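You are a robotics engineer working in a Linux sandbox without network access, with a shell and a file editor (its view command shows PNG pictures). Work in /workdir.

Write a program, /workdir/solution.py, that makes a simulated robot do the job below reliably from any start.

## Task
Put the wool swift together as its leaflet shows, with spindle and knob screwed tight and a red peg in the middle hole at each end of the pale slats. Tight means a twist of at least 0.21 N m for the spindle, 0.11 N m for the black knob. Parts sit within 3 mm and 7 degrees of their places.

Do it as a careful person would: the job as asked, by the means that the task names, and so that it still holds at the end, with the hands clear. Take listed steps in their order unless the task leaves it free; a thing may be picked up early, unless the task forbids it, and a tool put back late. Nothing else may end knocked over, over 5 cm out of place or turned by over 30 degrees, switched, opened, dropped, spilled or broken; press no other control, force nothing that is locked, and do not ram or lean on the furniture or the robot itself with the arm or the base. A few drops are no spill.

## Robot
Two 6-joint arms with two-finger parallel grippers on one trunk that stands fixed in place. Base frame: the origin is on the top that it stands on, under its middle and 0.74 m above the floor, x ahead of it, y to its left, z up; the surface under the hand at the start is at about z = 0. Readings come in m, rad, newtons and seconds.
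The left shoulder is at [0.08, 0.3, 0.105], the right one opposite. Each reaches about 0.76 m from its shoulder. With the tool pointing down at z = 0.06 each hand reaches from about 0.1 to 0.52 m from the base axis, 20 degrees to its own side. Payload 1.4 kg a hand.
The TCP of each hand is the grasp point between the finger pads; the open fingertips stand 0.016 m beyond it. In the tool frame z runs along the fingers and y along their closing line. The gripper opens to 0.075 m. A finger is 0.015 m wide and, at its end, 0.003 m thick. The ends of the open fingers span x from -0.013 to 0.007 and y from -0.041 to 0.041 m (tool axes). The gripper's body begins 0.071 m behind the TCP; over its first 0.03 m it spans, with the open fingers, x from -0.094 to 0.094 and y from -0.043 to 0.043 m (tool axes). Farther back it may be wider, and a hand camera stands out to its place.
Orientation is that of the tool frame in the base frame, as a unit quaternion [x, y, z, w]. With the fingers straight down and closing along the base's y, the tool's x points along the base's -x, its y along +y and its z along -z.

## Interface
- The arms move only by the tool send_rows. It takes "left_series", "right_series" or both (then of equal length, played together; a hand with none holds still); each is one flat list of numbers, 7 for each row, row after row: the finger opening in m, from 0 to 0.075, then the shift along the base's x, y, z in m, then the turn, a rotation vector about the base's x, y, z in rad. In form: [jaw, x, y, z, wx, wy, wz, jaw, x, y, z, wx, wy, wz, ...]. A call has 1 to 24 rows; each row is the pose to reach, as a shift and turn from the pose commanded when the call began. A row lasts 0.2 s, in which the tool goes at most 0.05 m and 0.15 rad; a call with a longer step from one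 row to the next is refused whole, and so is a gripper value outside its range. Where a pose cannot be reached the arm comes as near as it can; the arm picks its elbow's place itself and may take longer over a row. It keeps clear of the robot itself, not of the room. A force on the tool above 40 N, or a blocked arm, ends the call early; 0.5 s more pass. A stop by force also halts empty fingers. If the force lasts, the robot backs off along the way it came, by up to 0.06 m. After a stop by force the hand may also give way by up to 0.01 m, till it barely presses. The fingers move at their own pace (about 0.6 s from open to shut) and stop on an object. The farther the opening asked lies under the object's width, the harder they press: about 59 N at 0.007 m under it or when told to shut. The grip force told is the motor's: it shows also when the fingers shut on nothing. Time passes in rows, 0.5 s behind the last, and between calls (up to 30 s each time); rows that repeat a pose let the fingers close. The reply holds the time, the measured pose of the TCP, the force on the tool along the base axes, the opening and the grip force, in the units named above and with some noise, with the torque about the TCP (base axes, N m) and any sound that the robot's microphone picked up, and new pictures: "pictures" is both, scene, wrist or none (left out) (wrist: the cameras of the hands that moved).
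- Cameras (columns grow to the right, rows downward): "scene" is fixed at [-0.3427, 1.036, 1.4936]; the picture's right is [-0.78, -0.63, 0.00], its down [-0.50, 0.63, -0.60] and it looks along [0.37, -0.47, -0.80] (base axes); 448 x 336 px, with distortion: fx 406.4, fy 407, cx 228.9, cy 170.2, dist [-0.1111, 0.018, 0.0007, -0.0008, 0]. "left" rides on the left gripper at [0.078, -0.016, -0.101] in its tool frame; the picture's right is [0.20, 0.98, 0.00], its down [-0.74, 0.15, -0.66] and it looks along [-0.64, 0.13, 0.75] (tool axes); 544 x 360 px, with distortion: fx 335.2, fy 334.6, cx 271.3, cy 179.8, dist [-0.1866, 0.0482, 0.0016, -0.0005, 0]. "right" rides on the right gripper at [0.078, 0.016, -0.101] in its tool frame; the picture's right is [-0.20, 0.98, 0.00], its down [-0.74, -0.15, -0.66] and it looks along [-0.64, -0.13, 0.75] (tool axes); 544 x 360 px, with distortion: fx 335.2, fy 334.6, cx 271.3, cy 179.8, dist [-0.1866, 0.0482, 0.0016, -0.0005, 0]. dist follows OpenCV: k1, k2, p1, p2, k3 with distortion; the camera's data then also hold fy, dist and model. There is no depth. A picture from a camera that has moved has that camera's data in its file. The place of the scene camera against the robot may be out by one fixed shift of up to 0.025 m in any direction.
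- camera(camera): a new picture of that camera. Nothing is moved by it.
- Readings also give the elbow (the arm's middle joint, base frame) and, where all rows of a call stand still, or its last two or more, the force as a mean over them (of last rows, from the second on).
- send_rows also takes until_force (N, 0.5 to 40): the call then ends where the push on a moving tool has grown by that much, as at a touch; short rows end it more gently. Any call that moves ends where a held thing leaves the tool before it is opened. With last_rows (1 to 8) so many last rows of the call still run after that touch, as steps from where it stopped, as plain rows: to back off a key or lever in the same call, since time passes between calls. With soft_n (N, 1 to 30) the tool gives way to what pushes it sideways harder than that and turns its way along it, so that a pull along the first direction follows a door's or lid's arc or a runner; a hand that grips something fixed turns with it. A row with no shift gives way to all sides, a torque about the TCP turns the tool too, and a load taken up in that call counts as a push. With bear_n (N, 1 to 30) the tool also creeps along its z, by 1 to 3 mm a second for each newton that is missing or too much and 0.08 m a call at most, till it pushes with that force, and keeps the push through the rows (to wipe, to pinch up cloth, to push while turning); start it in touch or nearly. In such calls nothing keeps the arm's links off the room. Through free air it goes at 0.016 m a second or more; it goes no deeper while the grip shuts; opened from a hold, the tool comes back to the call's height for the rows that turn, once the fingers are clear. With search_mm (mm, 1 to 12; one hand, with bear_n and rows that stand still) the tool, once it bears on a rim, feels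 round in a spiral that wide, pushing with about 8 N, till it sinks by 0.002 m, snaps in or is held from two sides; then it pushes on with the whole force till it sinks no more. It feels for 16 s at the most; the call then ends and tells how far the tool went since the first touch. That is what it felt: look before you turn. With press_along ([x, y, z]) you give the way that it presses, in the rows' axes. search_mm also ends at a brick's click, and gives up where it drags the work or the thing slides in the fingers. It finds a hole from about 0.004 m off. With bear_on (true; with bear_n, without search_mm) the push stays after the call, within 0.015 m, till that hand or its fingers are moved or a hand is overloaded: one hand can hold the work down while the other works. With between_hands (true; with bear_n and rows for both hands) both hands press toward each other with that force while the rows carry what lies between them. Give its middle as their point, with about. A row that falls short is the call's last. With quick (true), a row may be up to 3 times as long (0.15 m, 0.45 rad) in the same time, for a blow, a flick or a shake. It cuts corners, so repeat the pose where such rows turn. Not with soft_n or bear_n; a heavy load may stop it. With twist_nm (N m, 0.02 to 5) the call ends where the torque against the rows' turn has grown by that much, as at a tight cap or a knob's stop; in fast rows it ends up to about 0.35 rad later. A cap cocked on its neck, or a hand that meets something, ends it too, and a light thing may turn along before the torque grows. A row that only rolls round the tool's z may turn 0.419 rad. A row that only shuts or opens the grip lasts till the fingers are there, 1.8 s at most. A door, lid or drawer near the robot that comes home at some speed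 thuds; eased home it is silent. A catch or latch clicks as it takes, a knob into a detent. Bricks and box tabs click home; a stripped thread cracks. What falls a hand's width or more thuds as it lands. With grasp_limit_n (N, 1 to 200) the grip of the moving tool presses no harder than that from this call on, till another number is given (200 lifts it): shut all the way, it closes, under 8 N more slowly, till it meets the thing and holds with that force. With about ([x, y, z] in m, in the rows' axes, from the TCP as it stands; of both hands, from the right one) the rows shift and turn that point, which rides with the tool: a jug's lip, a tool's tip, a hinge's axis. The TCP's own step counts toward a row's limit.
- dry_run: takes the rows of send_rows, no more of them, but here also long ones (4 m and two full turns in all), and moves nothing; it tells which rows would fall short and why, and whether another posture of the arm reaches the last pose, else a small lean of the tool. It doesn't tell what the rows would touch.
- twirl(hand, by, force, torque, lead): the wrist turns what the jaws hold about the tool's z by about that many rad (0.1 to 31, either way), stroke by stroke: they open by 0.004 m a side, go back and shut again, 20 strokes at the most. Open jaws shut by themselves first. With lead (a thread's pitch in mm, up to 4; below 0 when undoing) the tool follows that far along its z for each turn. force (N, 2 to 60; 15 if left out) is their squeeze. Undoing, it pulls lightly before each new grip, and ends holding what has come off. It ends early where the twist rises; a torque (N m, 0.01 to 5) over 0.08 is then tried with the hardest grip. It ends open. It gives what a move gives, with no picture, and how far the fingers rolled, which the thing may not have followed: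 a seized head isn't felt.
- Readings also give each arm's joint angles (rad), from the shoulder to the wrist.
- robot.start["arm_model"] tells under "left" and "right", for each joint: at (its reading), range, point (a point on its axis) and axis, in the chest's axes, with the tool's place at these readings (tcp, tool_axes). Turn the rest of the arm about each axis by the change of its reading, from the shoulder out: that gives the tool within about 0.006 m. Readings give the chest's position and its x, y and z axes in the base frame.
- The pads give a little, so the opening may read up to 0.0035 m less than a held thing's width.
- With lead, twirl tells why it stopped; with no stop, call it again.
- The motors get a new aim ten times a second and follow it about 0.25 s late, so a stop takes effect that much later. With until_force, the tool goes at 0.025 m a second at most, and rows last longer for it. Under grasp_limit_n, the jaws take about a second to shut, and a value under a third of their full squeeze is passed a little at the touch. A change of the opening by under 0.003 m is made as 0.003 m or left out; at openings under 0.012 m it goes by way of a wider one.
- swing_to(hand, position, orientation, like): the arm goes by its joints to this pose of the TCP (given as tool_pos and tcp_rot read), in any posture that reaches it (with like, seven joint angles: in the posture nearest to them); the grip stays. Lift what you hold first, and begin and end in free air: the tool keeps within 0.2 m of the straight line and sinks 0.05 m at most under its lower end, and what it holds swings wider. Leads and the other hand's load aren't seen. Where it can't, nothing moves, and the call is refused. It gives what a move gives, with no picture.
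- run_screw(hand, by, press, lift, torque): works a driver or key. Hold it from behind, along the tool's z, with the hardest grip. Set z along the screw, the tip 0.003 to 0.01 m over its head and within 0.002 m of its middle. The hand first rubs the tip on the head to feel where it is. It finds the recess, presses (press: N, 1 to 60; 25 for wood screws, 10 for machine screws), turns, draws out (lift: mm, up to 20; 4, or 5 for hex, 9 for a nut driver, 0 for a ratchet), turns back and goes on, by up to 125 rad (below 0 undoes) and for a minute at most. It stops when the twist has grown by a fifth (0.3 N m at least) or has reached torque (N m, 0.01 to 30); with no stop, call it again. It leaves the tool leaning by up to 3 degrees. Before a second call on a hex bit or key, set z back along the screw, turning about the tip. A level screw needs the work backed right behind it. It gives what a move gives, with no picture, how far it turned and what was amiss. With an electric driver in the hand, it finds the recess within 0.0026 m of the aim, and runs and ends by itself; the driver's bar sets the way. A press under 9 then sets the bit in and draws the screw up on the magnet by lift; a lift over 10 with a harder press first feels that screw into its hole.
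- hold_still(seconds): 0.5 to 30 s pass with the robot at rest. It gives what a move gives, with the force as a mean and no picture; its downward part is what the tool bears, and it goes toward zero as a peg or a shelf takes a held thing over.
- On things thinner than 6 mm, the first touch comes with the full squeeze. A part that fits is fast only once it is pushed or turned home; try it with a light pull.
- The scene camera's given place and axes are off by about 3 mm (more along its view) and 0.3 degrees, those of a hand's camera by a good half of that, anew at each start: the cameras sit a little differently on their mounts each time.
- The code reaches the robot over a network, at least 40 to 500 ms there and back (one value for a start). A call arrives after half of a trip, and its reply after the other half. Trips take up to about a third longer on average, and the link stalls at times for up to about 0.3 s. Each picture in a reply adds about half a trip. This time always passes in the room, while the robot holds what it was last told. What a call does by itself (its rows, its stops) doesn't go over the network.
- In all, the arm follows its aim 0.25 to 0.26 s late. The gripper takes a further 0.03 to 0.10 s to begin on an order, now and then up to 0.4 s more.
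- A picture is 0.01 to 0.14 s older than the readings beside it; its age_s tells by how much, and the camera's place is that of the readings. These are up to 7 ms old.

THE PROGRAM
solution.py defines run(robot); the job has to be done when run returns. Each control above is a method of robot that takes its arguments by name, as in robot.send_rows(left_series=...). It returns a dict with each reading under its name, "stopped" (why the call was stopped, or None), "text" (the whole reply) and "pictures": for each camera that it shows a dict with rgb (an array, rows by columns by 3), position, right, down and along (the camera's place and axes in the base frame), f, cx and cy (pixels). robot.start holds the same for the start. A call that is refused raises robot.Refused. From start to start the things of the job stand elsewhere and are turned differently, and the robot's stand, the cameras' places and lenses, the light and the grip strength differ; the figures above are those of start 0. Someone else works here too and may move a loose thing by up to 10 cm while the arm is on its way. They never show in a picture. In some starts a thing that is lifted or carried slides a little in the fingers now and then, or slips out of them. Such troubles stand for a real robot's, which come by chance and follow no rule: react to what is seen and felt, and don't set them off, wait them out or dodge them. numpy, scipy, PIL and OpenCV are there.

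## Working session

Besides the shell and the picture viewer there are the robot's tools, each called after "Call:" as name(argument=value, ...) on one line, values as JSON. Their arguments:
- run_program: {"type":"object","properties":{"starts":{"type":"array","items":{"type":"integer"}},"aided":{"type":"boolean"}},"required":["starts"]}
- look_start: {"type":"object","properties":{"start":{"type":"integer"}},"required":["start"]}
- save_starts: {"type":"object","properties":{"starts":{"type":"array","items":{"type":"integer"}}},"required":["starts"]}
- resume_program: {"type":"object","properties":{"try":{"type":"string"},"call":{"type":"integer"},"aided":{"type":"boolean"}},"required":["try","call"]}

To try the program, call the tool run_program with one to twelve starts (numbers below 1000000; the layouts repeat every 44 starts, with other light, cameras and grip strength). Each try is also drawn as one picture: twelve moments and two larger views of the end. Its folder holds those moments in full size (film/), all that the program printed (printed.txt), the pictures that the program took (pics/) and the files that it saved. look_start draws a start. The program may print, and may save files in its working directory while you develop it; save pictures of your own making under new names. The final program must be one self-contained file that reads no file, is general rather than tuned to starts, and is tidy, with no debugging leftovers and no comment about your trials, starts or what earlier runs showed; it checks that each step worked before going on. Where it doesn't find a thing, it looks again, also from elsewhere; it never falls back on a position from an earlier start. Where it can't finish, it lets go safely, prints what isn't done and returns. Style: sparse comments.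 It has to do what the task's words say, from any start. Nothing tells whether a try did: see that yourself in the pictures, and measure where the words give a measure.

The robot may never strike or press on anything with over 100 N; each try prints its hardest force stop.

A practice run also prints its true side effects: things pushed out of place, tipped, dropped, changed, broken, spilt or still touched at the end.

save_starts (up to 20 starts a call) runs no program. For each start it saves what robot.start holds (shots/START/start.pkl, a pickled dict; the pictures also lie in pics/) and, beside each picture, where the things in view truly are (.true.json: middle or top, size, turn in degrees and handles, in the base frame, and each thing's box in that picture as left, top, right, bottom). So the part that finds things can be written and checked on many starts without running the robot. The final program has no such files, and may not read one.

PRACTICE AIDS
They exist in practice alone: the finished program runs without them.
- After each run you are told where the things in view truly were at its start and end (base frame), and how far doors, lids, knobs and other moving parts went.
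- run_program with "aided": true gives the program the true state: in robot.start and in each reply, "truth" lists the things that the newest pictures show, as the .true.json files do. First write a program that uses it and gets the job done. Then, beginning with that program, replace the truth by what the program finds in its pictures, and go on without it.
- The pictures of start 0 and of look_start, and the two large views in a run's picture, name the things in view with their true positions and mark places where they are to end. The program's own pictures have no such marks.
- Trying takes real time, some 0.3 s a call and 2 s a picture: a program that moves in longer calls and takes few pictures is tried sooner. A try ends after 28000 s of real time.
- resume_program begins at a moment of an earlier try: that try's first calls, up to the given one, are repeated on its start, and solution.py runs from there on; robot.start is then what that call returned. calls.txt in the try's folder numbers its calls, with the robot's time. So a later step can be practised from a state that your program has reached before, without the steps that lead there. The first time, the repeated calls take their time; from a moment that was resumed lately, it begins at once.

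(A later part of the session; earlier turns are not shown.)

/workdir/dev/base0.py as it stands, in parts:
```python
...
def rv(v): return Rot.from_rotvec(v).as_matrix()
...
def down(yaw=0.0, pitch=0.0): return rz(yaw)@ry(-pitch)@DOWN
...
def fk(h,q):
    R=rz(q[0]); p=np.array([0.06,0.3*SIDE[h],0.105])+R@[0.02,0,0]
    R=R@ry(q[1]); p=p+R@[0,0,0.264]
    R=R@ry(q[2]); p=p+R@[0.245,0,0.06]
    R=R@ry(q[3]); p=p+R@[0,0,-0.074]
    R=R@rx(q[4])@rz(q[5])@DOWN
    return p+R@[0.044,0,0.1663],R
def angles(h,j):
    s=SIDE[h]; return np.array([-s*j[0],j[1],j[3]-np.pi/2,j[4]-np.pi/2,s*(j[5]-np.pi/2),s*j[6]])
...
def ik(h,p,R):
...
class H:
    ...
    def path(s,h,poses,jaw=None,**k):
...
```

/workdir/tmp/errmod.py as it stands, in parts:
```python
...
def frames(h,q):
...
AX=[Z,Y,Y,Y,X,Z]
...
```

Call:
run_program(starts=[1])

```text
start 1: the program crashed; ended at 181 s after 59 calls; force stops 0; side effects: none; picture: runs/009_start1/film.png
truly, at the start (base frame, m): threaded base slat middle [0.298, 0.121, 0.009], turned 72.0 degrees; dark cross slat middle [0.288, 0.393, 0.009], turned 170.0 degrees; pale swift slat middle [0.229, 0.516, 0.009], turned -7.0 degrees; pale swift slat middle [0.346, 0.594, 0.009], turned 178.0 degrees; red peg middle [0.389, -0.093, 0.065], turned 80.0 degrees; red peg middle [0.445, -0.103, 0.065], turned 80.0 degrees; red peg middle [0.378, -0.152, 0.065], turned 80.0 degrees; red peg middle [0.434, -0.162, 0.065], turned 80.0 degrees; bearing disc middle [0.184, -0.154, 0.005], turned 90.0 degrees; bearing disc middle [0.188, -0.005, 0.005], turned 116.0 degrees; spindle middle [0.327, -0.112, 0.055], turned 80.0 degrees; black knob middle [0.239, -0.184, 0.014], turned 83.0 degrees; orange cotton reel middle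 [0.328, -0.32, 0.023], turned 90.0 degrees; turned column middle [0.413, -0.42, 0.04], turned 90.0 degrees; green cotton reel middle [0.318, -0.395, 0.023], turned 90.0 degrees; yellow cotton reel middle [0.238, -0.325, 0.023], turned 90.0 degrees
truly, at the end (base frame, m): threaded base slat middle [0.298, 0.121, 0.009], turned 72.0 degrees; dark cross slat middle [0.288, 0.393, 0.009], turned 170.0 degrees; pale swift slat middle [0.229, 0.516, 0.009], turned -7.0 degrees; pale swift slat middle [0.346, 0.594, 0.009], turned 178.0 degrees; red peg middle [0.389, -0.093, 0.065], turned 80.0 degrees; red peg middle [0.445, -0.103, 0.065], turned 80.0 degrees; red peg middle [0.378, -0.152, 0.065], turned 80.0 degrees; red peg middle [0.434, -0.162, 0.065], turned 80.0 degrees; bearing disc middle [0.184, -0.154, 0.005], turned 90.0 degrees; bearing disc middle [0.188, -0.005, 0.005], turned 116.0 degrees; spindle middle [0.327, -0.112, 0.055], turned 80.0 degrees; black knob middle [0.239, -0.184, 0.014], turned 83.0 degrees; orange cotton reel middle [0.328, -0.32, 0.023], turned 90.0 degrees; turned column middle [0.413, -0.42, 0.04], turned 90.0 degrees; green cotton reel middle [0.318, -0.395, 0.023], turned 90.0 degrees; yellow cotton reel middle [0.238, -0.325, 0.023], turned 90.0 degrees
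(6, 1.2) [ 1.7 13.5 -0.7  0.6  1.  -1.8  0.3  0.7 -3.5] [2.  3.3 1.4 2.1 1.5 1.8 0.3 0.7 0.7] 13.3
(12, 1.0) [ 0.9  6.1 -1.8  4.2  0.8  0.7 -0.4  0.7 -1.2] [1.9 1.9 2.3 1.7 2.  1.6 0.8 0.7 0.4] 19.7
(20, 1.0) [ 0.3  5.8 -1.2  3.7  2.5  0.4 -0.4  1.  -1.2] [2.2 2.1 3.1 1.2 2.2 2.5 1.1 0.6 1. ] 26.3
(20, 1.6) [ 0.6  3.6 -1.7  3.2  1.1 -0.4 -0.1  0.6 -0.7] [1.6 1.4 2.5 1.5 1.  1.7 0.5 0.7 0.6] 27.6
slow [ 0.2  4.1  1.7  1.9  0.3 -1.8 -0.7  0.8 -1.4] [0.8 1.7 2.8 0.8 0.8 0.8 0.5 0.5 0.5] 28.1
('app', 3, 1) [  8.7  25.3 -16.2  16.8  11.1  11.    2.6   2.9  -3.1] [1.7 2.1 3.7 3.2 1.4 2.5 0.5 0.7 0.8] 8.9
('app', 3, 4) [  4.8  24.3 -16.   14.5  10.6  11.2   2.2   1.6  -2.8] [1.2 2.8 2.5 2.2 1.4 2.1 0.3 0.2 0.9] 13.3
Traceback (most recent call last):
  File "solution.py", line 103, in run
    test(('app',a,n),lambda q:[fk('left',q+a*B)]*2+[fk('left',q+a*B*(1-(i+1)/n)) for i in range(n)])
    ~~~~^^^^^^^^^^^^^^^^^^^^^^^^^^^^^^^^^^^^^^^^^^^^^^^^^^^^^^^^^^^^^^^^^^^^^^^^^^^^^^^^^^^^^^^^^^^^
  File "solution.py", line 96, in test
    h.path('left',f(q))
    ~~~~~~^^^^^^^^^^^^^
  File "solution.py", line 55, in path
    r=s.call('send_rows',**{h+'_series':[float(x) for x in rows]},**k)
  File "solution.py", line 46, in call
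    r=getattr(s.robot,name)(**k)
Refused: row 1 steps farther than a row can; nothing moved
```

```bash
cd /workdir; ls -l --time-style=full-iso runs/008_start*/ | grep -E "printed|film.png|solution"; cat > tmp/stiff.py <<'E'
import sys; sys.path[:0]=['/workdir/dev','/workdir/tmp']
from vis0 import *
from errmod import frames,AX
L=pickle.load(open('runs/007_start1/log.pkl','rb'))
r=L[0][2]; h='left'
p=np.array(r[h+'_tool_pos']); R=Rot.from_quat(r[h+'_tcp_rot']).as_matrix()
E=[];TT=[];Q=[]
for n,k,r in L[1:]:
    if n=='camera': print('cam drift',(r['pictures'][h]['position']-np.array(last[h+'_tool_pos'])-Rot.from_quat(last[h+'_tcp_rot']).as_matrix()@[0.0783,-0.0162,-0.101])*1000)
    if h+'_series' in k:
        last=r
        row=np.array(k[h+'_series'][-7:]); p=p+row[1:4]; R=rv(row[4:])@R
        qc=ik(h,p,R); q=angles(h,r[h+'_joint angles']); F=frames(h,q)
        J=np.array([np.r_[np.cross(F[i][:3,:3]@AX[i],F[6][:3,3]-F[i][:3,3]),F[i][:3,:3]@AX[i]] for i in range(6)])
        E.append(qc-q); TT.append(J@np.r_[r[h+'_wrist_force'],r[h+'_wrist_torque']]); Q.append(q)
E=np.array(E);TT=np.array(TT);Q=np.array(Q)
for sl in (slice(45,None),slice(0,45)):
  for i in range(6):
    c=np.polyfit(E[sl,i],TT[sl,i],1); print(i,c,np.std(np.polyval(c,E[sl,i])-TT[sl,i]),np.percentile(E[sl,i],[5,95])*1000,np.percentile(TT[sl,i],[5,95]))
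E
python3 tmp/stiff.py
```

```text
-rw-r--r-- 1 agent agent 1109279 1970-01-01 00:00:00.000000000 +0000 film.png
-rw-r--r-- 1 agent agent    2314 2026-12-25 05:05:18.366114035 +0000 printed.txt
-rw-r--r-- 1 agent agent    5217 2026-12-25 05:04:46.902679236 +0000 solution.py
-rw-r--r-- 1 agent agent 1223862 1970-01-01 00:00:00.000000000 +0000 film.png
-rw-r--r-- 1 agent agent    2314 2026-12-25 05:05:19.318113993 +0000 printed.txt
-rw-r--r-- 1 agent agent    5217 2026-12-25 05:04:46.826479909 +0000 solution.py
cam drift [ 0.0397 -0.036  -0.002 ]
cam drift [0.0681 0.4429 0.1968]
cam drift [0.0681 0.4429 0.1968]
cam drift [0.0576 0.2298 0.1973]
cam drift [-0.0319  0.1429  0.1968]
0 [-14.1914  -0.0077] 0.15434374974274534 [-7.2542  8.6742] [-0.3003  0.3203]
1 [14.3554  0.0802] 0.23357127510224393 [-23.5113  16.7217] [-0.378   0.4802]
2 [-60.6829   0.1836] 0.3872549022549716 [-17.7435  18.1313] [-1.2088  1.3523]
3 [33.3232  0.2268] 0.5618793648519372 [-15.6278   9.8955] [-0.878   0.8555]
4 [-2.8744  0.0177] 0.1160117232026597 [4.7963 6.7963] [-0.1755  0.1963]
5 [-1.9724 -0.0158] 0.08115243524323071 [-10.5977  11.2066] [-0.1471  0.1199]
0 [-11.1863  -0.0127] 0.18195762867329296 [-7.8537  7.8187] [-0.3203  0.3213]
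1 [14.7995  0.1058] 0.23886382309812607 [-21.7832  20.752 ] [-0.4274  0.5104]
2 [-59.0646   0.092 ] 0.4545946218311939 [-21.597   19.8397] [-1.247   1.4413]
3 [24.5932  0.0309] 0.6548101407060642 [-21.6407  16.099 ] [-0.8177  1.0744]
4 [-0.9335 -0.002 ] 0.12524044392552 [-21.6227  21.9355] [-0.176   0.2602]
5 [-1.0975 -0.0278] 0.10770139690843608 [-42.037   42.4124] [-0.1832  0.1465]
```

```bash
cd /workdir; mkdir -p src; df -h /workdir | tail -1; cat > src/01_math.py <<'E'
"""Assembles the wool swift. Lengths are in m, poses are 4 x 4 matrices in the base frame."""
import itertools

import cv2
import numpy as np
from numpy.linalg import norm
from scipy.spatial import ConvexHull
from scipy.spatial.transform import Rotation

X, Y, Z = np.eye(3)
MM = 0.001
DEG = np.pi / 180


class Trouble(Exception):
    """A step could not be done as planned."""


# ---------------------------------------------------------------- geometry

def turn(v):
    return cv2.Rodrigues(np.array(v, float))[0]


def rotvec(R):
    return Rotation.from_matrix(R).as_rotvec()


def pose(p=(0, 0, 0), R=np.eye(3)):
    T = np.eye(4)
    T[:3, :3], T[:3, 3] = R, p
    return T


def flat(x, y, yaw=0.0, z=0.0):
    return pose((x, y, z), turn(Z * yaw))


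def inv(T):
    return pose(-T[:3, :3].T @ T[:3, 3], T[:3, :3].T)


def apply(T, P):
    return np.asarray(P) @ T[:3, :3].T + T[:3, 3]


def twist(v):
    return pose(v[:3], turn(v[3:]))


def untwist(T):
    return np.r_[T[:3, 3], rotvec(T[:3, :3])]


def adjoint(T):
    A = np.zeros((6, 6))
    A[:3, :3] = A[3:, 3:] = T[:3, :3]
    A[:3, 3:] = np.cross(T[:3, 3], T[:3, :3].T).T
    return A


def raised(T, dz):
    return pose(Z * dz) @ T


def heading(T, axis=0):
    return np.arctan2(T[1, axis], T[0, axis])


def wrap(a, period=2 * np.pi):
    return (a + period / 2) % period - period / 2


def unit(v):
    return v / (norm(v, axis=-1, keepdims=True) + 1e-12)


def between(a, b):
    """The shortest rotation that takes direction a to b."""
    w = np.cross(a, b)
    return turn(unit(w) * np.arctan2(norm(w), a @ b))


def spread(shift, angle):
    """Standard deviations of a pose, given in mm and degrees."""
    return np.r_[np.ones(3) * shift * MM, np.ones(3) * angle * DEG]

E
cat > src/02_kin.py <<'E'

# ---------------------------------------------------------------- arm kinematics
# Joints: azimuth, shoulder, elbow, wrist pitch, wrist swing, roll. All zero is the
# upper arm upright, the forearm level and the tool pointing down.

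SIDES = {"left": 1, "right": -1}
AXES = np.array([Z, Y, Y, Y, X, Z])
LINKS = np.array([(0.02, 0, 0.045), (0, 0, 0.264), (0.245, 0, 0.06), (0, 0, -0.074),
                  (0, 0, 0), (-0.044, 0, -0.1663)])
DOWN = np.diag([-1.0, 1, -1])
LOW = np.array([-2.58, -1.535, -1.535, -3.106, -1.535, -2.059])
HIGH = np.array([2.58, 2.059, 1.483, -0.035, 1.535, 2.059])


def foot(side):
    return np.array([0.06, 0.3 * side, 0.06])


def frames(side, q):
    """The frames before each joint and of the tool, for one or many postures."""
    q = np.asarray(q)
    F = np.zeros(q.shape[:-1] + (7, 4, 4))
    F[..., 0, :, :] = pose(foot(side))
    for i in range(6):
        K = np.cross(np.eye(3), AXES[i])
        a = q[..., i, None, None]
        R = F[..., i, :3, :3] @ (np.eye(3) + np.sin(a) * K + (1 - np.cos(a)) * (K @ K))
        F[..., i + 1, :3, :3] = R @ DOWN if i == 5 else R
        F[..., i + 1, :3, 3] = F[..., i, :3, 3] + R @ LINKS[i]
    F[..., 3, 3] = 1
    return F


def forward(side, q):
    return frames(side, q)[..., 6, :, :]


def inverse(side, T):
    """The posture for one or many tool poses; not a number where there is none."""
    R = T[..., :3, :3] @ DOWN
    w = T[..., :3, 3] - R @ LINKS[5] - foot(side)
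    azimuth = np.arctan2(w[..., 1], w[..., 0])
    c, s = np.cos(azimuth)[..., None], np.sin(azimuth)[..., None]
    ahead, across = c * R[..., 0, :] + s * R[..., 1, :], c * R[..., 1, :] - s * R[..., 0, :]
    pitch = np.arctan2(ahead[..., 2], R[..., 2, 2])
    r = np.hypot(w[..., 0], w[..., 1]) - 0.02 + 0.074 * np.sin(pitch)
    z = w[..., 2] - 0.045 + 0.074 * np.cos(pitch)
    d, upper, fore = np.hypot(r, z), 0.264, norm(LINKS[2])
    with np.errstate(invalid="ignore"):
        shoulder = np.arctan2(r, z) - np.arccos((d * d + upper ** 2 - fore ** 2) / (2 * d * upper))
    slope = np.arctan2(r - upper * np.sin(shoulder), z - upper * np.cos(shoulder))
    slope = slope - np.arctan2(0.245, 0.06)
    return np.stack([azimuth, shoulder, slope - shoulder, pitch - slope,
                     -np.arcsin(np.clip(across[..., 2], -1, 1)),
                     np.arctan2(across[..., 0], across[..., 1])], -1)


def leeway(q):
    """How far the nearest joint is from its end."""
    return np.nan_to_num(np.minimum(q - LOW, HIGH - q), nan=-9).min(-1)


def jacobian(side, q, point):
    """Motion of a point on the tool, and its turn, for each joint."""
    F = frames(side, q)[:6]
    axes = np.einsum("nij,nj->ni", F[:, :3, :3], AXES)
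    return np.c_[np.cross(axes, point - F[:, :3, 3]), axes].T


def downward(yaw, pitch=0.0):
    """Tool axes: closing across the heading yaw, the fingers leaning along it by pitch."""
    return turn(Z * yaw) @ turn(-Y * pitch) @ DOWN

E
cat > tmp/sv.py <<'E'
exec(open('/workdir/src/01_math.py').read()+open('/workdir/src/02_kin.py').read())
np.set_printoptions(precision=3,suppress=True,linewidth=150)
import base0
q=np.array([.3,.2,.1,-.4,.3,.5]); print(forward(1,q)-pose(*base0.fk('left',q)),inverse(1,forward(1,q)))
for side in (1,-1):
  M=pose([0.078,-0.016*side,-0.101],np.array([[0.203*side,0.979,0],[-0.738,0.153*side,-0.657],[-0.643,0.133*side,0.754]]).T)
  for q in ([0,-0.35,0.05,-0.1,-0.6*side,1.57*side],[0,-0.35,0.05,-0.1,0.6*side,1.57*side],[0,-0.35,0.05,-0.1,0.6*side,-1.57*side],[0,-0.35,0.05,-0.1,-0.6*side,-1.57*side]):
    T=forward(side,np.array(q)); C=T@M; o=[]
    for u,v in ((0,0),(-.8,-.55),(.8,-.55),(-.8,.2),(.8,.2)):
        d=C[:3,:3]@[u,v,1]; o.append((C[:3,3]-d*C[2,3]/d[2]-foot(side))[:2].round(2).tolist())
    print(side,q[4:],T[:3,3]-foot(side)*[1,1,0],C[:3,3]-foot(side)*[1,1,0],o)
E
PYTHONPATH=dev python3 tmp/sv.py
```

```text
/dev/vda        252G  1.7G   80G   2% /Traceback (most recent call last):
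  File "/workdir/tmp/sv.py", line 1, in <module>
    exec(open('/workdir/src/01_math.py').read()+open('/workdir/src/02_kin.py').read())
    ~~~~^^^^^^^^^^^^^^^^^^^^^^^^^^^^^^^^^^^^^^^^^^^^^^^^^^^^^^^^^^^^^^^^^^^^^^^^^^^^^^
  File "<string>", line 4, in <module>
ModuleNotFoundError: No module named 'cv2'
```

```bash
cd /workdir; echo $PYTHONPATH; PYTHONPATH=$PYTHONPATH:dev python3 tmp/sv.py
```

```text
[[0. 0. 0. 0.]
 [0. 0. 0. 0.]
 [0. 0. 0. 0.]
 [0. 0. 0. 0.]] [ 0.3  0.2  0.1 -0.4  0.3  0.5]
1 [-0.6, 1.57] [ 0.2184 -0.1302  0.311 ] [ 0.1834 -0.1376  0.4346] [[0.3, -0.09], [0.82, -0.31], [0.04, -0.34], [0.77, 0.12], [-0.01, -0.08]]
1 [0.6, 1.57] [0.2377 0.0576 0.2652] [ 0.2371 -0.0638  0.3077] [[0.21, 0.95], [1.06, 0.77], [0.12, 0.12], [-0.42, -1.39], [-0.25, 0.46]]
1 [0.6, -1.57] [0.2184 0.1302 0.311 ] [0.154  0.1376 0.4221] [[0.4, 0.09], [0.08, 0.23], [1.01, 0.56], [0.1, -0.01], [1.34, -0.03]]
1 [-0.6, -1.57] [ 0.2377 -0.0576  0.2652] [0.2076 0.0638 0.2952] [[0.56, -1.45], [0.08, -0.24], [0.88, -0.36], [-0.58, -1.48], [-1.04, 1.22]]
-1 [0.6, -1.57] [0.2184 0.1302 0.311 ] [0.1834 0.1376 0.4346] [[0.3, 0.09], [0.04, 0.34], [0.82, 0.31], [-0.01, 0.08], [0.77, -0.12]]
-1 [-0.6, -1.57] [ 0.2377 -0.0576  0.2652] [0.2371 0.0638 0.3077] [[0.21, -0.95], [0.12, -0.12], [1.06, -0.77], [-0.25, -0.46], [-0.42, 1.39]]
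-1 [-0.6, 1.57] [ 0.2184 -0.1302  0.311 ] [ 0.154  -0.1376  0.4221] [[0.4, -0.09], [1.01, -0.56], [0.08, -0.23], [1.34, 0.03], [0.1, 0.01]]
-1 [0.6, 1.57] [0.2377 0.0576 0.2652] [ 0.2076 -0.0638  0.2952] [[0.56, 1.45], [0.88, 0.36], [0.08, 0.24], [-1.04, -1.22], [-0.58, 1.48]]
```

```bash
cd /workdir; cat src/01_math.py src/02_kin.py > solution.py; cat >> solution.py <<'E'

import pickle
def run(robot):
    log=[]; r=robot.start
    def strip(r): return {k:({c:{a:b for a,b in p.items() if a!='rgb'} for c,p in v.items()} if k=='pictures' else v) for k,v in r.items()}
    log.append(('start',{},strip(r)))
    aim={h:pose(r[h+'_tool_pos'],Rotation.from_quat(r[h+'_tcp_rot']).as_matrix()) for h in SIDES}
    def go(goal,jaw):
        q0={h:inverse(SIDES[h],aim[h]) for h in goal}
        for n in range(1,60):
            P={h:forward(SIDES[h],np.linspace(q0[h],goal[h],n+1)) for h in goal}
            if all(norm(a[:3,3]-b[:3,3])<0.048 and norm(rotvec(a[:3,:3]@b[:3,:3].T))<0.145 for p in P.values() for a,b in zip(p,p[1:])): break
        for i in range(1,n+1,24):
            k={h+'_series':[float(x) for T in P[h][i:i+24] for x in (jaw,*(T-aim[h])[:3,3],*rotvec(T[:3,:3]@aim[h][:3,:3].T))] for h in goal}
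            r=robot.send_rows(**k); log.append(('send_rows',k,strip(r)))
            for h in goal: aim[h]=P[h][i:i+24][-1]
            if r['stopped'] or 'reach' in r['text']: print(r['text'])
    def pic(h):
        r=robot.camera(camera=h); log.append(('camera',{'camera':h},strip(r)))
    go({h:inverse(s,pose(aim[h][:3,3]+Z*0.035,downward(0,0.12))) for h,s in SIDES.items()},0.075)
    go({h:np.array([0,0.0,0.0,-0.15,0,0]) for h,s in SIDES.items()},0.075)
    for l,rr in ((65,40),(35,10),(5,-20),(-22,-55),(-45,-95)):
        go({h:np.array([a*DEG,-0.35,0.05,-0.1,-0.6*SIDES[h],1.57*SIDES[h]]) for h,a in (('left',l),('right',rr))},0.004)
        pic('left'); pic('right')
    pic('scene')
    pickle.dump(log,open('log.pkl','wb'))
E
```

```text
(no output)
```

Call:
run_program(starts=[3,9,11,16,20,21,25,27,38,40])

```text
start 3: the program ran to its end; ended at 22 s after 18 calls; force stops 0; side effects: none; picture: runs/010_start3/film.png
truly, at the start (base frame, m): threaded base slat middle [0.387, 0.028, 0.009], turned 30.0 degrees; dark cross slat middle [0.335, 0.175, 0.009], turned 177.0 degrees; pale swift slat middle [0.381, 0.313, 0.009], turned 178.0 degrees; pale swift slat middle [0.283, 0.413, 0.009], turned -167.0 degrees; red peg middle [0.411, -0.261, 0.065], turned 90.0 degrees; red peg middle [0.468, -0.262, 0.065], turned 88.0 degrees; red peg middle [0.409, -0.321, 0.065], turned 88.0 degrees; red peg middle [0.466, -0.322, 0.065], turned 88.0 degrees; bearing disc middle [0.352, -0.452, 0.005], turned -68.0 degrees; bearing disc middle [0.498, -0.13, 0.005], turned 100.0 degrees; spindle middle [0.297, -0.28, 0.016], turned -179.0 degrees; black knob middle [0.216, -0.306, 0.014], turned 119.0 degrees; peg block middle [0.409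, -0.291, 0.013], turned -92.0 degrees; wool swift leaflet middle [0.643, -0.016, 0.133], turned -88.0 degrees; turned column middle [0.463, -0.62, 0.04], turned 90.0 degrees
truly, at the end (base frame, m): threaded base slat middle [0.387, 0.028, 0.009], turned 30.0 degrees; dark cross slat middle [0.335, 0.175, 0.009], turned 177.0 degrees; pale swift slat middle [0.381, 0.313, 0.009], turned 178.0 degrees; pale swift slat middle [0.283, 0.413, 0.009], turned -167.0 degrees; red peg middle [0.411, -0.261, 0.065], turned 90.0 degrees; red peg middle [0.468, -0.262, 0.065], turned 88.0 degrees; red peg middle [0.409, -0.321, 0.065], turned 88.0 degrees; red peg middle [0.466, -0.322, 0.065], turned 88.0 degrees; bearing disc middle [0.352, -0.452, 0.005], turned -68.0 degrees; bearing disc middle [0.498, -0.13, 0.005], turned 100.0 degrees; spindle middle [0.297, -0.28, 0.016], turned -179.0 degrees; black knob middle [0.216, -0.306, 0.014], turned 119.0 degrees; yellow cotton reel middle [0.288, -0.525, 0.023], turned 90.0 degrees; red cotton reel middle [0.278, -0.6, 0.023], turned 90.0 degrees; blue cotton reel middle [0.283, -0.675, 0.023], turned 90.0 degrees; green cotton reel middle [0.368, -0.595, 0.023], turned 90.0 degrees

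start 9: the program ran to its end; ended at 16 s after 18 calls; force stops 0; side effects: none; picture: runs/010_start9/film.png
truly, at the start (base frame, m): threaded base slat middle [0.324, 0.274, 0.009], turned 99.0 degrees; dark cross slat middle [0.444, 0.521, 0.009], turned 178.0 degrees; pale swift slat middle [0.474, 0.576, 0.009], turned 180.0 degrees; pale swift slat middle [0.303, 0.682, 0.009], turned -162.0 degrees; red peg middle [0.372, 0.011, 0.065], turned 109.0 degrees; red peg middle [0.426, 0.029, 0.065], turned 109.0 degrees; red peg middle [0.392, -0.046, 0.065], turned 109.0 degrees; red peg middle [0.445, -0.027, 0.065], turned 109.0 degrees; bearing disc middle [0.22, 0.332, 0.005], turned 30.0 degrees; bearing disc middle [0.225, 0.086, 0.005], turned 166.0 degrees; spindle middle [0.239, 0.033, 0.016], turned 146.0 degrees; black knob middle [0.286, -0.173, 0.014], turned 75.0 degrees; orange cotton reel middle [0.378, -0.27, 0.023], turned 90.0 degrees; green cotton reel middle [0.368, -0.345, 0.023], turned 90.0 degrees; turned column middle [0.463, -0.37, 0.04], turned 90.0 degrees; yellow cotton reel middle [0.288, -0.275, 0.023], turned 90.0 degrees
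truly, at the end (base frame, m): threaded base slat middle [0.324, 0.274, 0.009], turned 99.0 degrees; dark cross slat middle [0.444, 0.521, 0.009], turned 178.0 degrees; pale swift slat middle [0.474, 0.576, 0.009], turned 180.0 degrees; pale swift slat middle [0.303, 0.682, 0.009], turned -162.0 degrees; red peg middle [0.372, 0.011, 0.065], turned 109.0 degrees; red peg middle [0.426, 0.029, 0.065], turned 109.0 degrees; red peg middle [0.392, -0.046, 0.065], turned 109.0 degrees; red peg middle [0.445, -0.027, 0.065], turned 109.0 degrees; bearing disc middle [0.225, 0.086, 0.005], turned 166.0 degrees; spindle middle [0.239, 0.033, 0.016], turned 146.0 degrees; black knob middle [0.286, -0.173, 0.014], turned 75.0 degrees; blue cotton reel middle [0.283, -0.425, 0.023], turned 90.0 degrees; red cotton reel middle [0.278, -0.35, 0.023], turned 90.0 degrees; reel stand base middle [0.378, -0.59, 0.09], turned -90.0 degrees; purple cotton reel middle [0.373, -0.42, 0.023], turned 90.0 degrees; green cotton reel middle [0.368, -0.345, 0.023], turned 90.0 degrees

start 11: the program ran to its end; ended at 15 s after 18 calls; force stops 0; side effects: none; picture: runs/010_start11/film.png
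truly, at the start (base frame, m): threaded base slat middle [0.311, 0.088, 0.009], turned -145.0 degrees; dark cross slat middle [0.373, 0.396, 0.009], turned 176.0 degrees; pale swift slat middle [0.406, 0.461, 0.009], turned 178.0 degrees; pale swift slat middle [0.368, 0.57, 0.009], turned 162.0 degrees; red peg middle [0.404, -0.122, 0.065], turned 88.0 degrees; red peg middle [0.461, -0.124, 0.065], turned 88.0 degrees; red peg middle [0.402, -0.182, 0.065], turned 88.0 degrees; red peg middle [0.459, -0.184, 0.065], turned 88.0 degrees; bearing disc middle [0.33, -0.292, 0.005], turned -16.0 degrees; bearing disc middle [0.627, -0.155, 0.005], turned -4.0 degrees; spindle middle [0.313, -0.204, 0.016], turned 7.0 degrees; black knob middle [0.263, -0.088, 0.014], turned 76.0 degrees; orange cotton reel middle [0.378, -0.37, 0.023], turned 90.0 degrees; peg block middle [0.402, -0.152, 0.013], turned -92.0 degrees; green cotton reel middle [0.368, -0.445, 0.023], turned 90.0 degrees; turned column middle [0.463, -0.47, 0.04], turned 90.0 degrees
truly, at the end (base frame, m): threaded base slat middle [0.311, 0.088, 0.009], turned -145.0 degrees; dark cross slat middle [0.373, 0.396, 0.009], turned 176.0 degrees; pale swift slat middle [0.406, 0.461, 0.009], turned 178.0 degrees; pale swift slat middle [0.368, 0.57, 0.009], turned 162.0 degrees; red peg middle [0.404, -0.122, 0.065], turned 88.0 degrees; red peg middle [0.461, -0.124, 0.065], turned 88.0 degrees; red peg middle [0.402, -0.182, 0.065], turned 88.0 degrees; red peg middle [0.459, -0.184, 0.065], turned 88.0 degrees; bearing disc middle [0.33, -0.292, 0.005], turned -16.0 degrees; bearing disc middle [0.627, -0.155, 0.005], turned -4.0 degrees; spindle middle [0.313, -0.204, 0.016], turned 7.0 degrees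; black knob middle [0.263, -0.088, 0.014], turned 76.0 degrees; blue cotton reel middle [0.283, -0.525, 0.023], turned 90.0 degrees; red cotton reel middle [0.278, -0.45, 0.023], turned 90.0 degrees; yellow cotton reel middle [0.288, -0.375, 0.023], turned 90.0 degrees; purple cotton reel middle [0.373, -0.52, 0.023], turned 90.0 degrees

start 16: the program ran to its end; ended at 16 s after 18 calls; force stops 0; side effects: none; picture: runs/010_start16/film.png
truly, at the start (base frame, m): threaded base slat middle [0.286, 0.235, 0.009], turned -147.0 degrees; dark cross slat middle [0.348, 0.395, 0.009], turned -178.0 degrees; pale swift slat middle [0.274, 0.458, 0.009], turned -180.0 degrees; pale swift slat middle [0.381, 0.572, 0.009], turned 165.0 degrees; red peg middle [0.34, -0.087, 0.065], turned 62.0 degrees; red peg middle [0.391, -0.114, 0.065], turned 62.0 degrees; red peg middle [0.312, -0.14, 0.065], turned 62.0 degrees; red peg middle [0.363, -0.167, 0.065], turned 62.0 degrees; bearing disc middle [0.155, 0.05, 0.005], turned -71.0 degrees; bearing disc middle [0.483, -0.177, 0.005], turned -29.0 degrees; spindle middle [0.223, -0.092, 0.016], turned 155.0 degrees; black knob middle [0.231, -0.27, 0.014], turned -65.0 degrees; orange cotton reel middle [0.328, -0.37, 0.023], turned 90.0 degrees; turned column middle [0.413, -0.47, 0.04], turned 90.0 degrees; green cotton reel middle [0.318, -0.445, 0.023], turned 90.0 degrees; yellow cotton reel middle [0.238, -0.375, 0.023], turned 90.0 degrees
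truly, at the end (base frame, m): threaded base slat middle [0.286, 0.235, 0.009], turned -147.0 degrees; dark cross slat middle [0.348, 0.395, 0.009], turned -178.0 degrees; pale swift slat middle [0.274, 0.458, 0.009], turned -180.0 degrees; pale swift slat middle [0.381, 0.572, 0.009], turned 165.0 degrees; red peg middle [0.34, -0.087, 0.065], turned 62.0 degrees; red peg middle [0.391, -0.114, 0.065], turned 62.0 degrees; red peg middle [0.312, -0.14, 0.065], turned 62.0 degrees; red peg middle [0.363, -0.167, 0.065], turned 62.0 degrees; bearing disc middle [0.155, 0.05, 0.005], turned -71.0 degrees; bearing disc middle [0.483, -0.177, 0.005], turned -29.0 degrees; spindle middle [0.223, -0.092, 0.016], turned 155.0 degrees; black knob middle [0.231, -0.27, 0.014], turned -65.0 degrees; blue cotton reel middle [0.233, -0.525, 0.023], turned 90.0 degrees; red cotton reel middle [0.228, -0.45, 0.023], turned 90.0 degrees; purple cotton reel middle [0.323, -0.52, 0.023], turned 90.0 degrees; yellow cotton reel middle [0.238, -0.375, 0.023], turned 90.0 degrees

start 20: the program ran to its end; ended at 18 s after 18 calls; force stops 0; side effects: none; picture: runs/010_start20/film.png
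truly, at the start (base frame, m): threaded base slat middle [0.334, -0.007, 0.009], turned -142.0 degrees; dark cross slat middle [0.322, 0.138, 0.009], turned -176.0 degrees; pale swift slat middle [0.369, 0.217, 0.009], turned 175.0 degrees; pale swift slat middle [0.318, 0.315, 0.009], turned -177.0 degrees; red peg middle [0.38, -0.349, 0.065], turned 89.0 degrees; red peg middle [0.437, -0.35, 0.065], turned 89.0 degrees; red peg middle [0.379, -0.409, 0.065], turned 89.0 degrees; red peg middle [0.435, -0.41, 0.065], turned 89.0 degrees; bearing disc middle [0.544, -0.445, 0.005], turned 116.0 degrees; bearing disc middle [0.398, -0.242, 0.005], turned -30.0 degrees; spindle middle [0.262, -0.387, 0.016], turned 33.0 degrees; black knob middle [0.233, -0.513, 0.014], turned 34.0 degrees; peg block middle [0.378, -0.378, 0.013], turned -91.0 degrees; wool swift leaflet middle [0.625, -0.131, 0.133], turned -90.0 degrees; orange cotton reel middle [0.378, -0.62, 0.023], turned 90.0 degrees; yellow cotton reel middle [0.288, -0.625, 0.023], turned 90.0 degrees
truly, at the end (base frame, m): threaded base slat middle [0.334, -0.007, 0.009], turned -142.0 degrees; dark cross slat middle [0.322, 0.138, 0.009], turned -176.0 degrees; pale swift slat middle [0.369, 0.217, 0.009], turned 175.0 degrees; pale swift slat middle [0.318, 0.315, 0.009], turned -177.0 degrees; red peg middle [0.38, -0.349, 0.065], turned 89.0 degrees; red peg middle [0.437, -0.35, 0.065], turned 89.0 degrees; red peg middle [0.379, -0.409, 0.065], turned 89.0 degrees; red peg middle [0.435, -0.41, 0.065], turned 89.0 degrees; bearing disc middle [0.544, -0.445, 0.005], turned 116.0 degrees; bearing disc middle [0.398, -0.242, 0.005], turned -30.0 degrees; spindle middle [0.262, -0.387, 0.016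], turned 33.0 degrees; black knob middle [0.233, -0.513, 0.014], turned 34.0 degrees; yellow cotton reel middle [0.288, -0.625, 0.023], turned 90.0 degrees; red cotton reel middle [0.278, -0.7, 0.023], turned 90.0 degrees; orange cotton reel middle [0.378, -0.62, 0.023], turned 90.0 degrees; green cotton reel middle [0.368, -0.695, 0.023], turned 90.0 degrees

start 21: the program ran to its end; ended at 14 s after 18 calls; force stops 0; side effects: none; picture: runs/010_start21/film.png
truly, at the start (base frame, m): threaded base slat middle [0.284, 0.214, 0.009], turned -101.0 degrees; dark cross slat middle [0.322, 0.434, 0.009], turned -179.0 degrees; pale swift slat middle [0.252, 0.51, 0.009], turned -179.0 degrees; pale swift slat middle [0.17, 0.602, 0.009], turned -172.0 degrees; red peg middle [0.333, -0.103, 0.065], turned 72.0 degrees; red peg middle [0.388, -0.12, 0.065], turned 72.0 degrees; red peg middle [0.315, -0.16, 0.065], turned 72.0 degrees; red peg middle [0.37, -0.177, 0.065], turned 72.0 degrees; bearing disc middle [0.133, 0.19, 0.005], turned 52.0 degrees; bearing disc middle [0.208, 0.006, 0.005], turned -67.0 degrees; spindle middle [0.201, -0.141, 0.016], turned 18.0 degrees; black knob middle [0.133, -0.176, 0.014], turned 168.0 degrees; turned column middle [0.363, -0.42, 0.04], turned 90.0 degrees; orange cotton reel middle [0.278, -0.32, 0.023], turned 90.0 degrees; wool swift leaflet middle [0.442, 0.185, 0.133], turned -91.0 degrees; green cotton reel middle [0.268, -0.395, 0.023], turned 90.0 degrees
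truly, at the end (base frame, m): threaded base slat middle [0.284, 0.214, 0.009], turned -101.0 degrees; dark cross slat middle [0.322, 0.434, 0.009], turned -179.0 degrees; pale swift slat middle [0.252, 0.51, 0.009], turned -179.0 degrees; pale swift slat middle [0.17, 0.602, 0.009], turned -172.0 degrees; red peg middle [0.333, -0.103, 0.065], turned 72.0 degrees; red peg middle [0.388, -0.12, 0.065], turned 72.0 degrees; red peg middle [0.315, -0.16, 0.065], turned 72.0 degrees; red peg middle [0.37, -0.177, 0.065], turned 72.0 degrees; bearing disc middle [0.133, 0.19, 0.005], turned 52.0 degrees; bearing disc middle [0.208, 0.006, 0.005], turned -67.0 degrees; spindle middle [0.201, -0.141, 0.016], turned 18.0 degrees; black knob middle [0.133, -0.176, 0.014], turned 168.0 degrees; blue cotton reel middle [0.183, -0.475, 0.023], turned 90.0 degrees; purple cotton reel middle [0.273, -0.47, 0.023], turned 90.0 degrees; red cotton reel middle [0.178, -0.4, 0.023], turned 90.0 degrees; green cotton reel middle [0.268, -0.395, 0.023], turned 90.0 degrees

start 25: the program ran to its end; ended at 14 s after 18 calls; force stops 0; side effects: none; picture: runs/010_start25/film.png
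truly, at the start (base frame, m): threaded base slat middle [0.318, 0.209, 0.009], turned 65.0 degrees; dark cross slat middle [0.353, 0.393, 0.009], turned -177.0 degrees; pale swift slat middle [0.295, 0.465, 0.009], turned 175.0 degrees; pale swift slat middle [0.458, 0.573, 0.009], turned 174.0 degrees; red peg middle [0.439, -0.134, 0.065], turned 88.0 degrees; red peg middle [0.496, -0.136, 0.065], turned 88.0 degrees; red peg middle [0.437, -0.194, 0.065], turned 88.0 degrees; red peg middle [0.494, -0.196, 0.065], turned 88.0 degrees; bearing disc middle [0.186, -0.069, 0.005], turned 76.0 degrees; bearing disc middle [0.372, -0.053, 0.005], turned 65.0 degrees; spindle middle [0.322, -0.143, 0.016], turned 140.0 degrees; black knob middle [0.177, -0.193, 0.014], turned -52.0 degrees; orange cotton reel middle [0.378, -0.37, 0.023], turned 90.0 degrees; yellow cotton reel middle [0.288, -0.375, 0.023], turned 90.0 degrees; peg block middle [0.437, -0.164, 0.013], turned -92.0 degrees; green cotton reel middle [0.368, -0.445, 0.023], turned 90.0 degrees
truly, at the end (base frame, m): threaded base slat middle [0.318, 0.209, 0.009], turned 65.0 degrees; dark cross slat middle [0.353, 0.393, 0.009], turned -177.0 degrees; pale swift slat middle [0.295, 0.465, 0.009], turned 175.0 degrees; pale swift slat middle [0.458, 0.573, 0.009], turned 174.0 degrees; red peg middle [0.439, -0.134, 0.065], turned 88.0 degrees; red peg middle [0.496, -0.136, 0.065], turned 88.0 degrees; red peg middle [0.437, -0.194, 0.065], turned 88.0 degrees; red peg middle [0.494, -0.196, 0.065], turned 88.0 degrees; bearing disc middle [0.186, -0.069, 0.005], turned 76.0 degrees; bearing disc middle [0.372, -0.053, 0.005], turned 65.0 degrees; spindle middle [0.322, -0.143, 0.016], turned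 140.0 degrees; black knob middle [0.177, -0.193, 0.014], turned -52.0 degrees; blue cotton reel middle [0.283, -0.525, 0.023], turned 90.0 degrees; red cotton reel middle [0.278, -0.45, 0.023], turned 90.0 degrees; yellow cotton reel middle [0.288, -0.375, 0.023], turned 90.0 degrees; purple cotton reel middle [0.373, -0.52, 0.023], turned 90.0 degrees

start 27: the program ran to its end; ended at 23 s after 18 calls; force stops 0; side effects: none; picture: runs/010_start27/film.png
truly, at the start (base frame, m): threaded base slat middle [0.413, -0.244, 0.009], turned -114.0 degrees; dark cross slat middle [0.283, -0.036, 0.009], turned -172.0 degrees; pale swift slat middle [0.417, 0.123, 0.009], turned 176.0 degrees; pale swift slat middle [0.316, 0.213, 0.009], turned 176.0 degrees; red peg middle [0.479, -0.465, 0.065], turned 82.0 degrees; red peg middle [0.535, -0.474, 0.065], turned 82.0 degrees; red peg middle [0.47, -0.525, 0.065], turned 82.0 degrees; red peg middle [0.527, -0.533, 0.065], turned 82.0 degrees; bearing disc middle [0.218, -0.401, 0.005], turned -91.0 degrees; bearing disc middle [0.2, -0.17, 0.005], turned -163.0 degrees; spindle middle [0.256, -0.483, 0.016], turned -89.0 degrees; black knob middle [0.055, -0.508, 0.014], turned 66.0 degrees; yellow cotton reel middle [0.288, -0.725, 0.023], turned 90.0 degrees; red cotton reel middle [0.278, -0.8, 0.023], turned 90.0 degrees; orange cotton reel middle [0.378, -0.72, 0.023], turned 90.0 degrees; green cotton reel middle [0.368, -0.795, 0.023], turned 90.0 degrees
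truly, at the end (base frame, m): threaded base slat middle [0.413, -0.244, 0.009], turned -114.0 degrees; dark cross slat middle [0.283, -0.036, 0.009], turned -172.0 degrees; pale swift slat middle [0.417, 0.123, 0.009], turned 176.0 degrees; pale swift slat middle [0.316, 0.213, 0.009], turned 176.0 degrees; red peg middle [0.479, -0.465, 0.065], turned 82.0 degrees; red peg middle [0.535, -0.474, 0.065], turned 82.0 degrees; red peg middle [0.47, -0.525, 0.065], turned 82.0 degrees; red peg middle [0.527, -0.533, 0.065], turned 82.0 degrees; bearing disc middle [0.218, -0.401, 0.005], turned -91.0 degrees; bearing disc middle [0.2, -0.17, 0.005], turned -163.0 degrees; spindle middle [0.256, -0.483, 0.016], turned -89.0 degrees; black knob middle [0.055, -0.508, 0.014], turned 66.0 degrees; yellow cotton reel middle [0.288, -0.725, 0.023], turned 90.0 degrees; orange cotton reel middle [0.378, -0.72, 0.023], turned 90.0 degrees; red cotton reel middle [0.278, -0.8, 0.023], turned 90.0 degrees; peg block middle [0.474, -0.495, 0.013], turned -98.0 degrees
truly, parts that move: brown carton right bottom flap turns from 90 (shut) to 0 (open) degrees: -0 at the start, -0 to -0 on the way, -0 at the end

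start 38: the program ran to its end; ended at 19 s after 18 calls; force stops 0; side effects: none; picture: runs/010_start38/film.png
truly, at the start (base frame, m): threaded base slat middle [0.385, 0.146, 0.009], turned -133.0 degrees; dark cross slat middle [0.335, 0.308, 0.009], turned -178.0 degrees; pale swift slat middle [0.375, 0.424, 0.009], turned 179.0 degrees; pale swift slat middle [0.481, 0.486, 0.009], turned 179.0 degrees; red peg middle [0.315, -0.13, 0.065], turned 88.0 degrees; red peg middle [0.372, -0.132, 0.065], turned 88.0 degrees; red peg middle [0.313, -0.19, 0.065], turned 88.0 degrees; red peg middle [0.37, -0.192, 0.065], turned 88.0 degrees; bearing disc middle [0.418, -0.011, 0.005], turned 57.0 degrees; bearing disc middle [0.481, -0.139, 0.005], turned -122.0 degrees; spindle middle [0.228, -0.119, 0.055], turned 68.0 degrees; black knob middle [0.377, -0.323, 0.014], turned -119.0 degrees; orange cotton reel middle [0.378, -0.42, 0.023], turned 90.0 degrees; peg block middle [0.313, -0.16, 0.013], turned -92.0 degrees; green cotton reel middle [0.368, -0.495, 0.023], turned 90.0 degrees; turned column middle [0.463, -0.52, 0.04], turned 90.0 degrees
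truly, at the end (base frame, m): threaded base slat middle [0.385, 0.146, 0.009], turned -133.0 degrees; dark cross slat middle [0.335, 0.308, 0.009], turned -178.0 degrees; pale swift slat middle [0.375, 0.424, 0.009], turned 179.0 degrees; pale swift slat middle [0.481, 0.486, 0.009], turned 179.0 degrees; red peg middle [0.315, -0.13, 0.065], turned 88.0 degrees; red peg middle [0.372, -0.132, 0.065], turned 88.0 degrees; red peg middle [0.313, -0.19, 0.065], turned 88.0 degrees; red peg middle [0.37, -0.192, 0.065], turned 88.0 degrees; bearing disc middle [0.418, -0.011, 0.005], turned 57.0 degrees; bearing disc middle [0.481, -0.139, 0.005], turned -122.0 degrees; spindle middle [0.228, -0.119, 0.055], turned 68.0 degrees; black knob middle [0.377, -0.323, 0.014], turned -119.0 degrees; red cotton reel middle [0.278, -0.5, 0.023], turned 90.0 degrees; blue cotton reel middle [0.283, -0.575, 0.023], turned 90.0 degrees; yellow cotton reel middle [0.288, -0.425, 0.023], turned 90.0 degrees; green cotton reel middle [0.368, -0.495, 0.023], turned 90.0 degrees

start 40: the program ran to its end; ended at 13 s after 18 calls; force stops 0; side effects: none; picture: runs/010_start40/film.png
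truly, at the start (base frame, m): threaded base slat middle [0.36, 0.308, 0.009], turned -95.0 degrees; dark cross slat middle [0.35, 0.506, 0.009], turned -179.0 degrees; pale swift slat middle [0.277, 0.584, 0.009], turned -179.0 degrees; pale swift slat middle [0.339, 0.645, 0.009], turned 179.0 degrees; red peg middle [0.346, 0.001, 0.065], turned 79.0 degrees; red peg middle [0.402, -0.01, 0.065], turned 79.0 degrees; red peg middle [0.335, -0.058, 0.065], turned 79.0 degrees; red peg middle [0.391, -0.068, 0.065], turned 79.0 degrees; bearing disc middle [0.214, 0.27, 0.005], turned -37.0 degrees; bearing disc middle [0.122, 0.106, 0.005], turned 13.0 degrees; spindle middle [0.246, -0.112, 0.016], turned -119.0 degrees; black knob middle [0.205, -0.158, 0.014], turned -96.0 degrees; turned column middle [0.363, -0.37, 0.04], turned 90.0 degrees; wool swift leaflet middle [0.542, 0.25, 0.133], turned -90.0 degrees; orange cotton reel middle [0.278, -0.27, 0.023], turned 90.0 degrees; green cotton reel middle [0.268, -0.345, 0.023], turned 90.0 degrees
truly, at the end (base frame, m): threaded base slat middle [0.36, 0.308, 0.009], turned -95.0 degrees; dark cross slat middle [0.35, 0.506, 0.009], turned -179.0 degrees; pale swift slat middle [0.277, 0.584, 0.009], turned -179.0 degrees; pale swift slat middle [0.339, 0.645, 0.009], turned 179.0 degrees; red peg middle [0.346, 0.001, 0.065], turned 79.0 degrees; red peg middle [0.402, -0.01, 0.065], turned 79.0 degrees; red peg middle [0.335, -0.058, 0.065], turned 79.0 degrees; red peg middle [0.391, -0.068, 0.065], turned 79.0 degrees; bearing disc middle [0.214, 0.27, 0.005], turned -37.0 degrees; bearing disc middle [0.122, 0.106, 0.005], turned 13.0 degrees; spindle middle [0.246, -0.112, 0.016], turned -119.0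 degrees; black knob middle [0.205, -0.158, 0.014], turned -96.0 degrees; blue cotton reel middle [0.183, -0.425, 0.023], turned 90.0 degrees; reel stand base middle [0.278, -0.59, 0.09], turned -90.0 degrees; purple cotton reel middle [0.273, -0.42, 0.023], turned 90.0 degrees; red cotton reel middle [0.178, -0.35, 0.023], turned 90.0 degrees
```

```bash
cd /workdir; ls runs; ls -l --time-style=full-iso runs/010_start*/printed.txt | cut -c40-
```

```text
002_start1
005_start1
006_start0
007_start1
008_start1
008_start2
009_start1
010_start11
010_start16
010_start20
010_start21
010_start25
010_start27
010_start3
010_start38
010_start40
010_start9
5:14:09.378090188 +0000 runs/010_start11/printed.txt
5:13:30.701876369 +0000 runs/010_start16/printed.txt
5:14:09.255694019 +0000 runs/010_start20/printed.txt
5:13:50.487136816 +0000 runs/010_start21/printed.txt
5:13:48.658227268 +0000 runs/010_start25/printed.txt
5:13:31.057165289 +0000 runs/010_start27/printed.txt
5:13:51.756943151 +0000 runs/010_start3/printed.txt
5:13:30.942091914 +0000 runs/010_start38/printed.txt
5:13:50.406295737 +0000 runs/010_start40/printed.txt
5:13:30.791116916 +0000 runs/010_start9/printed.txt
```

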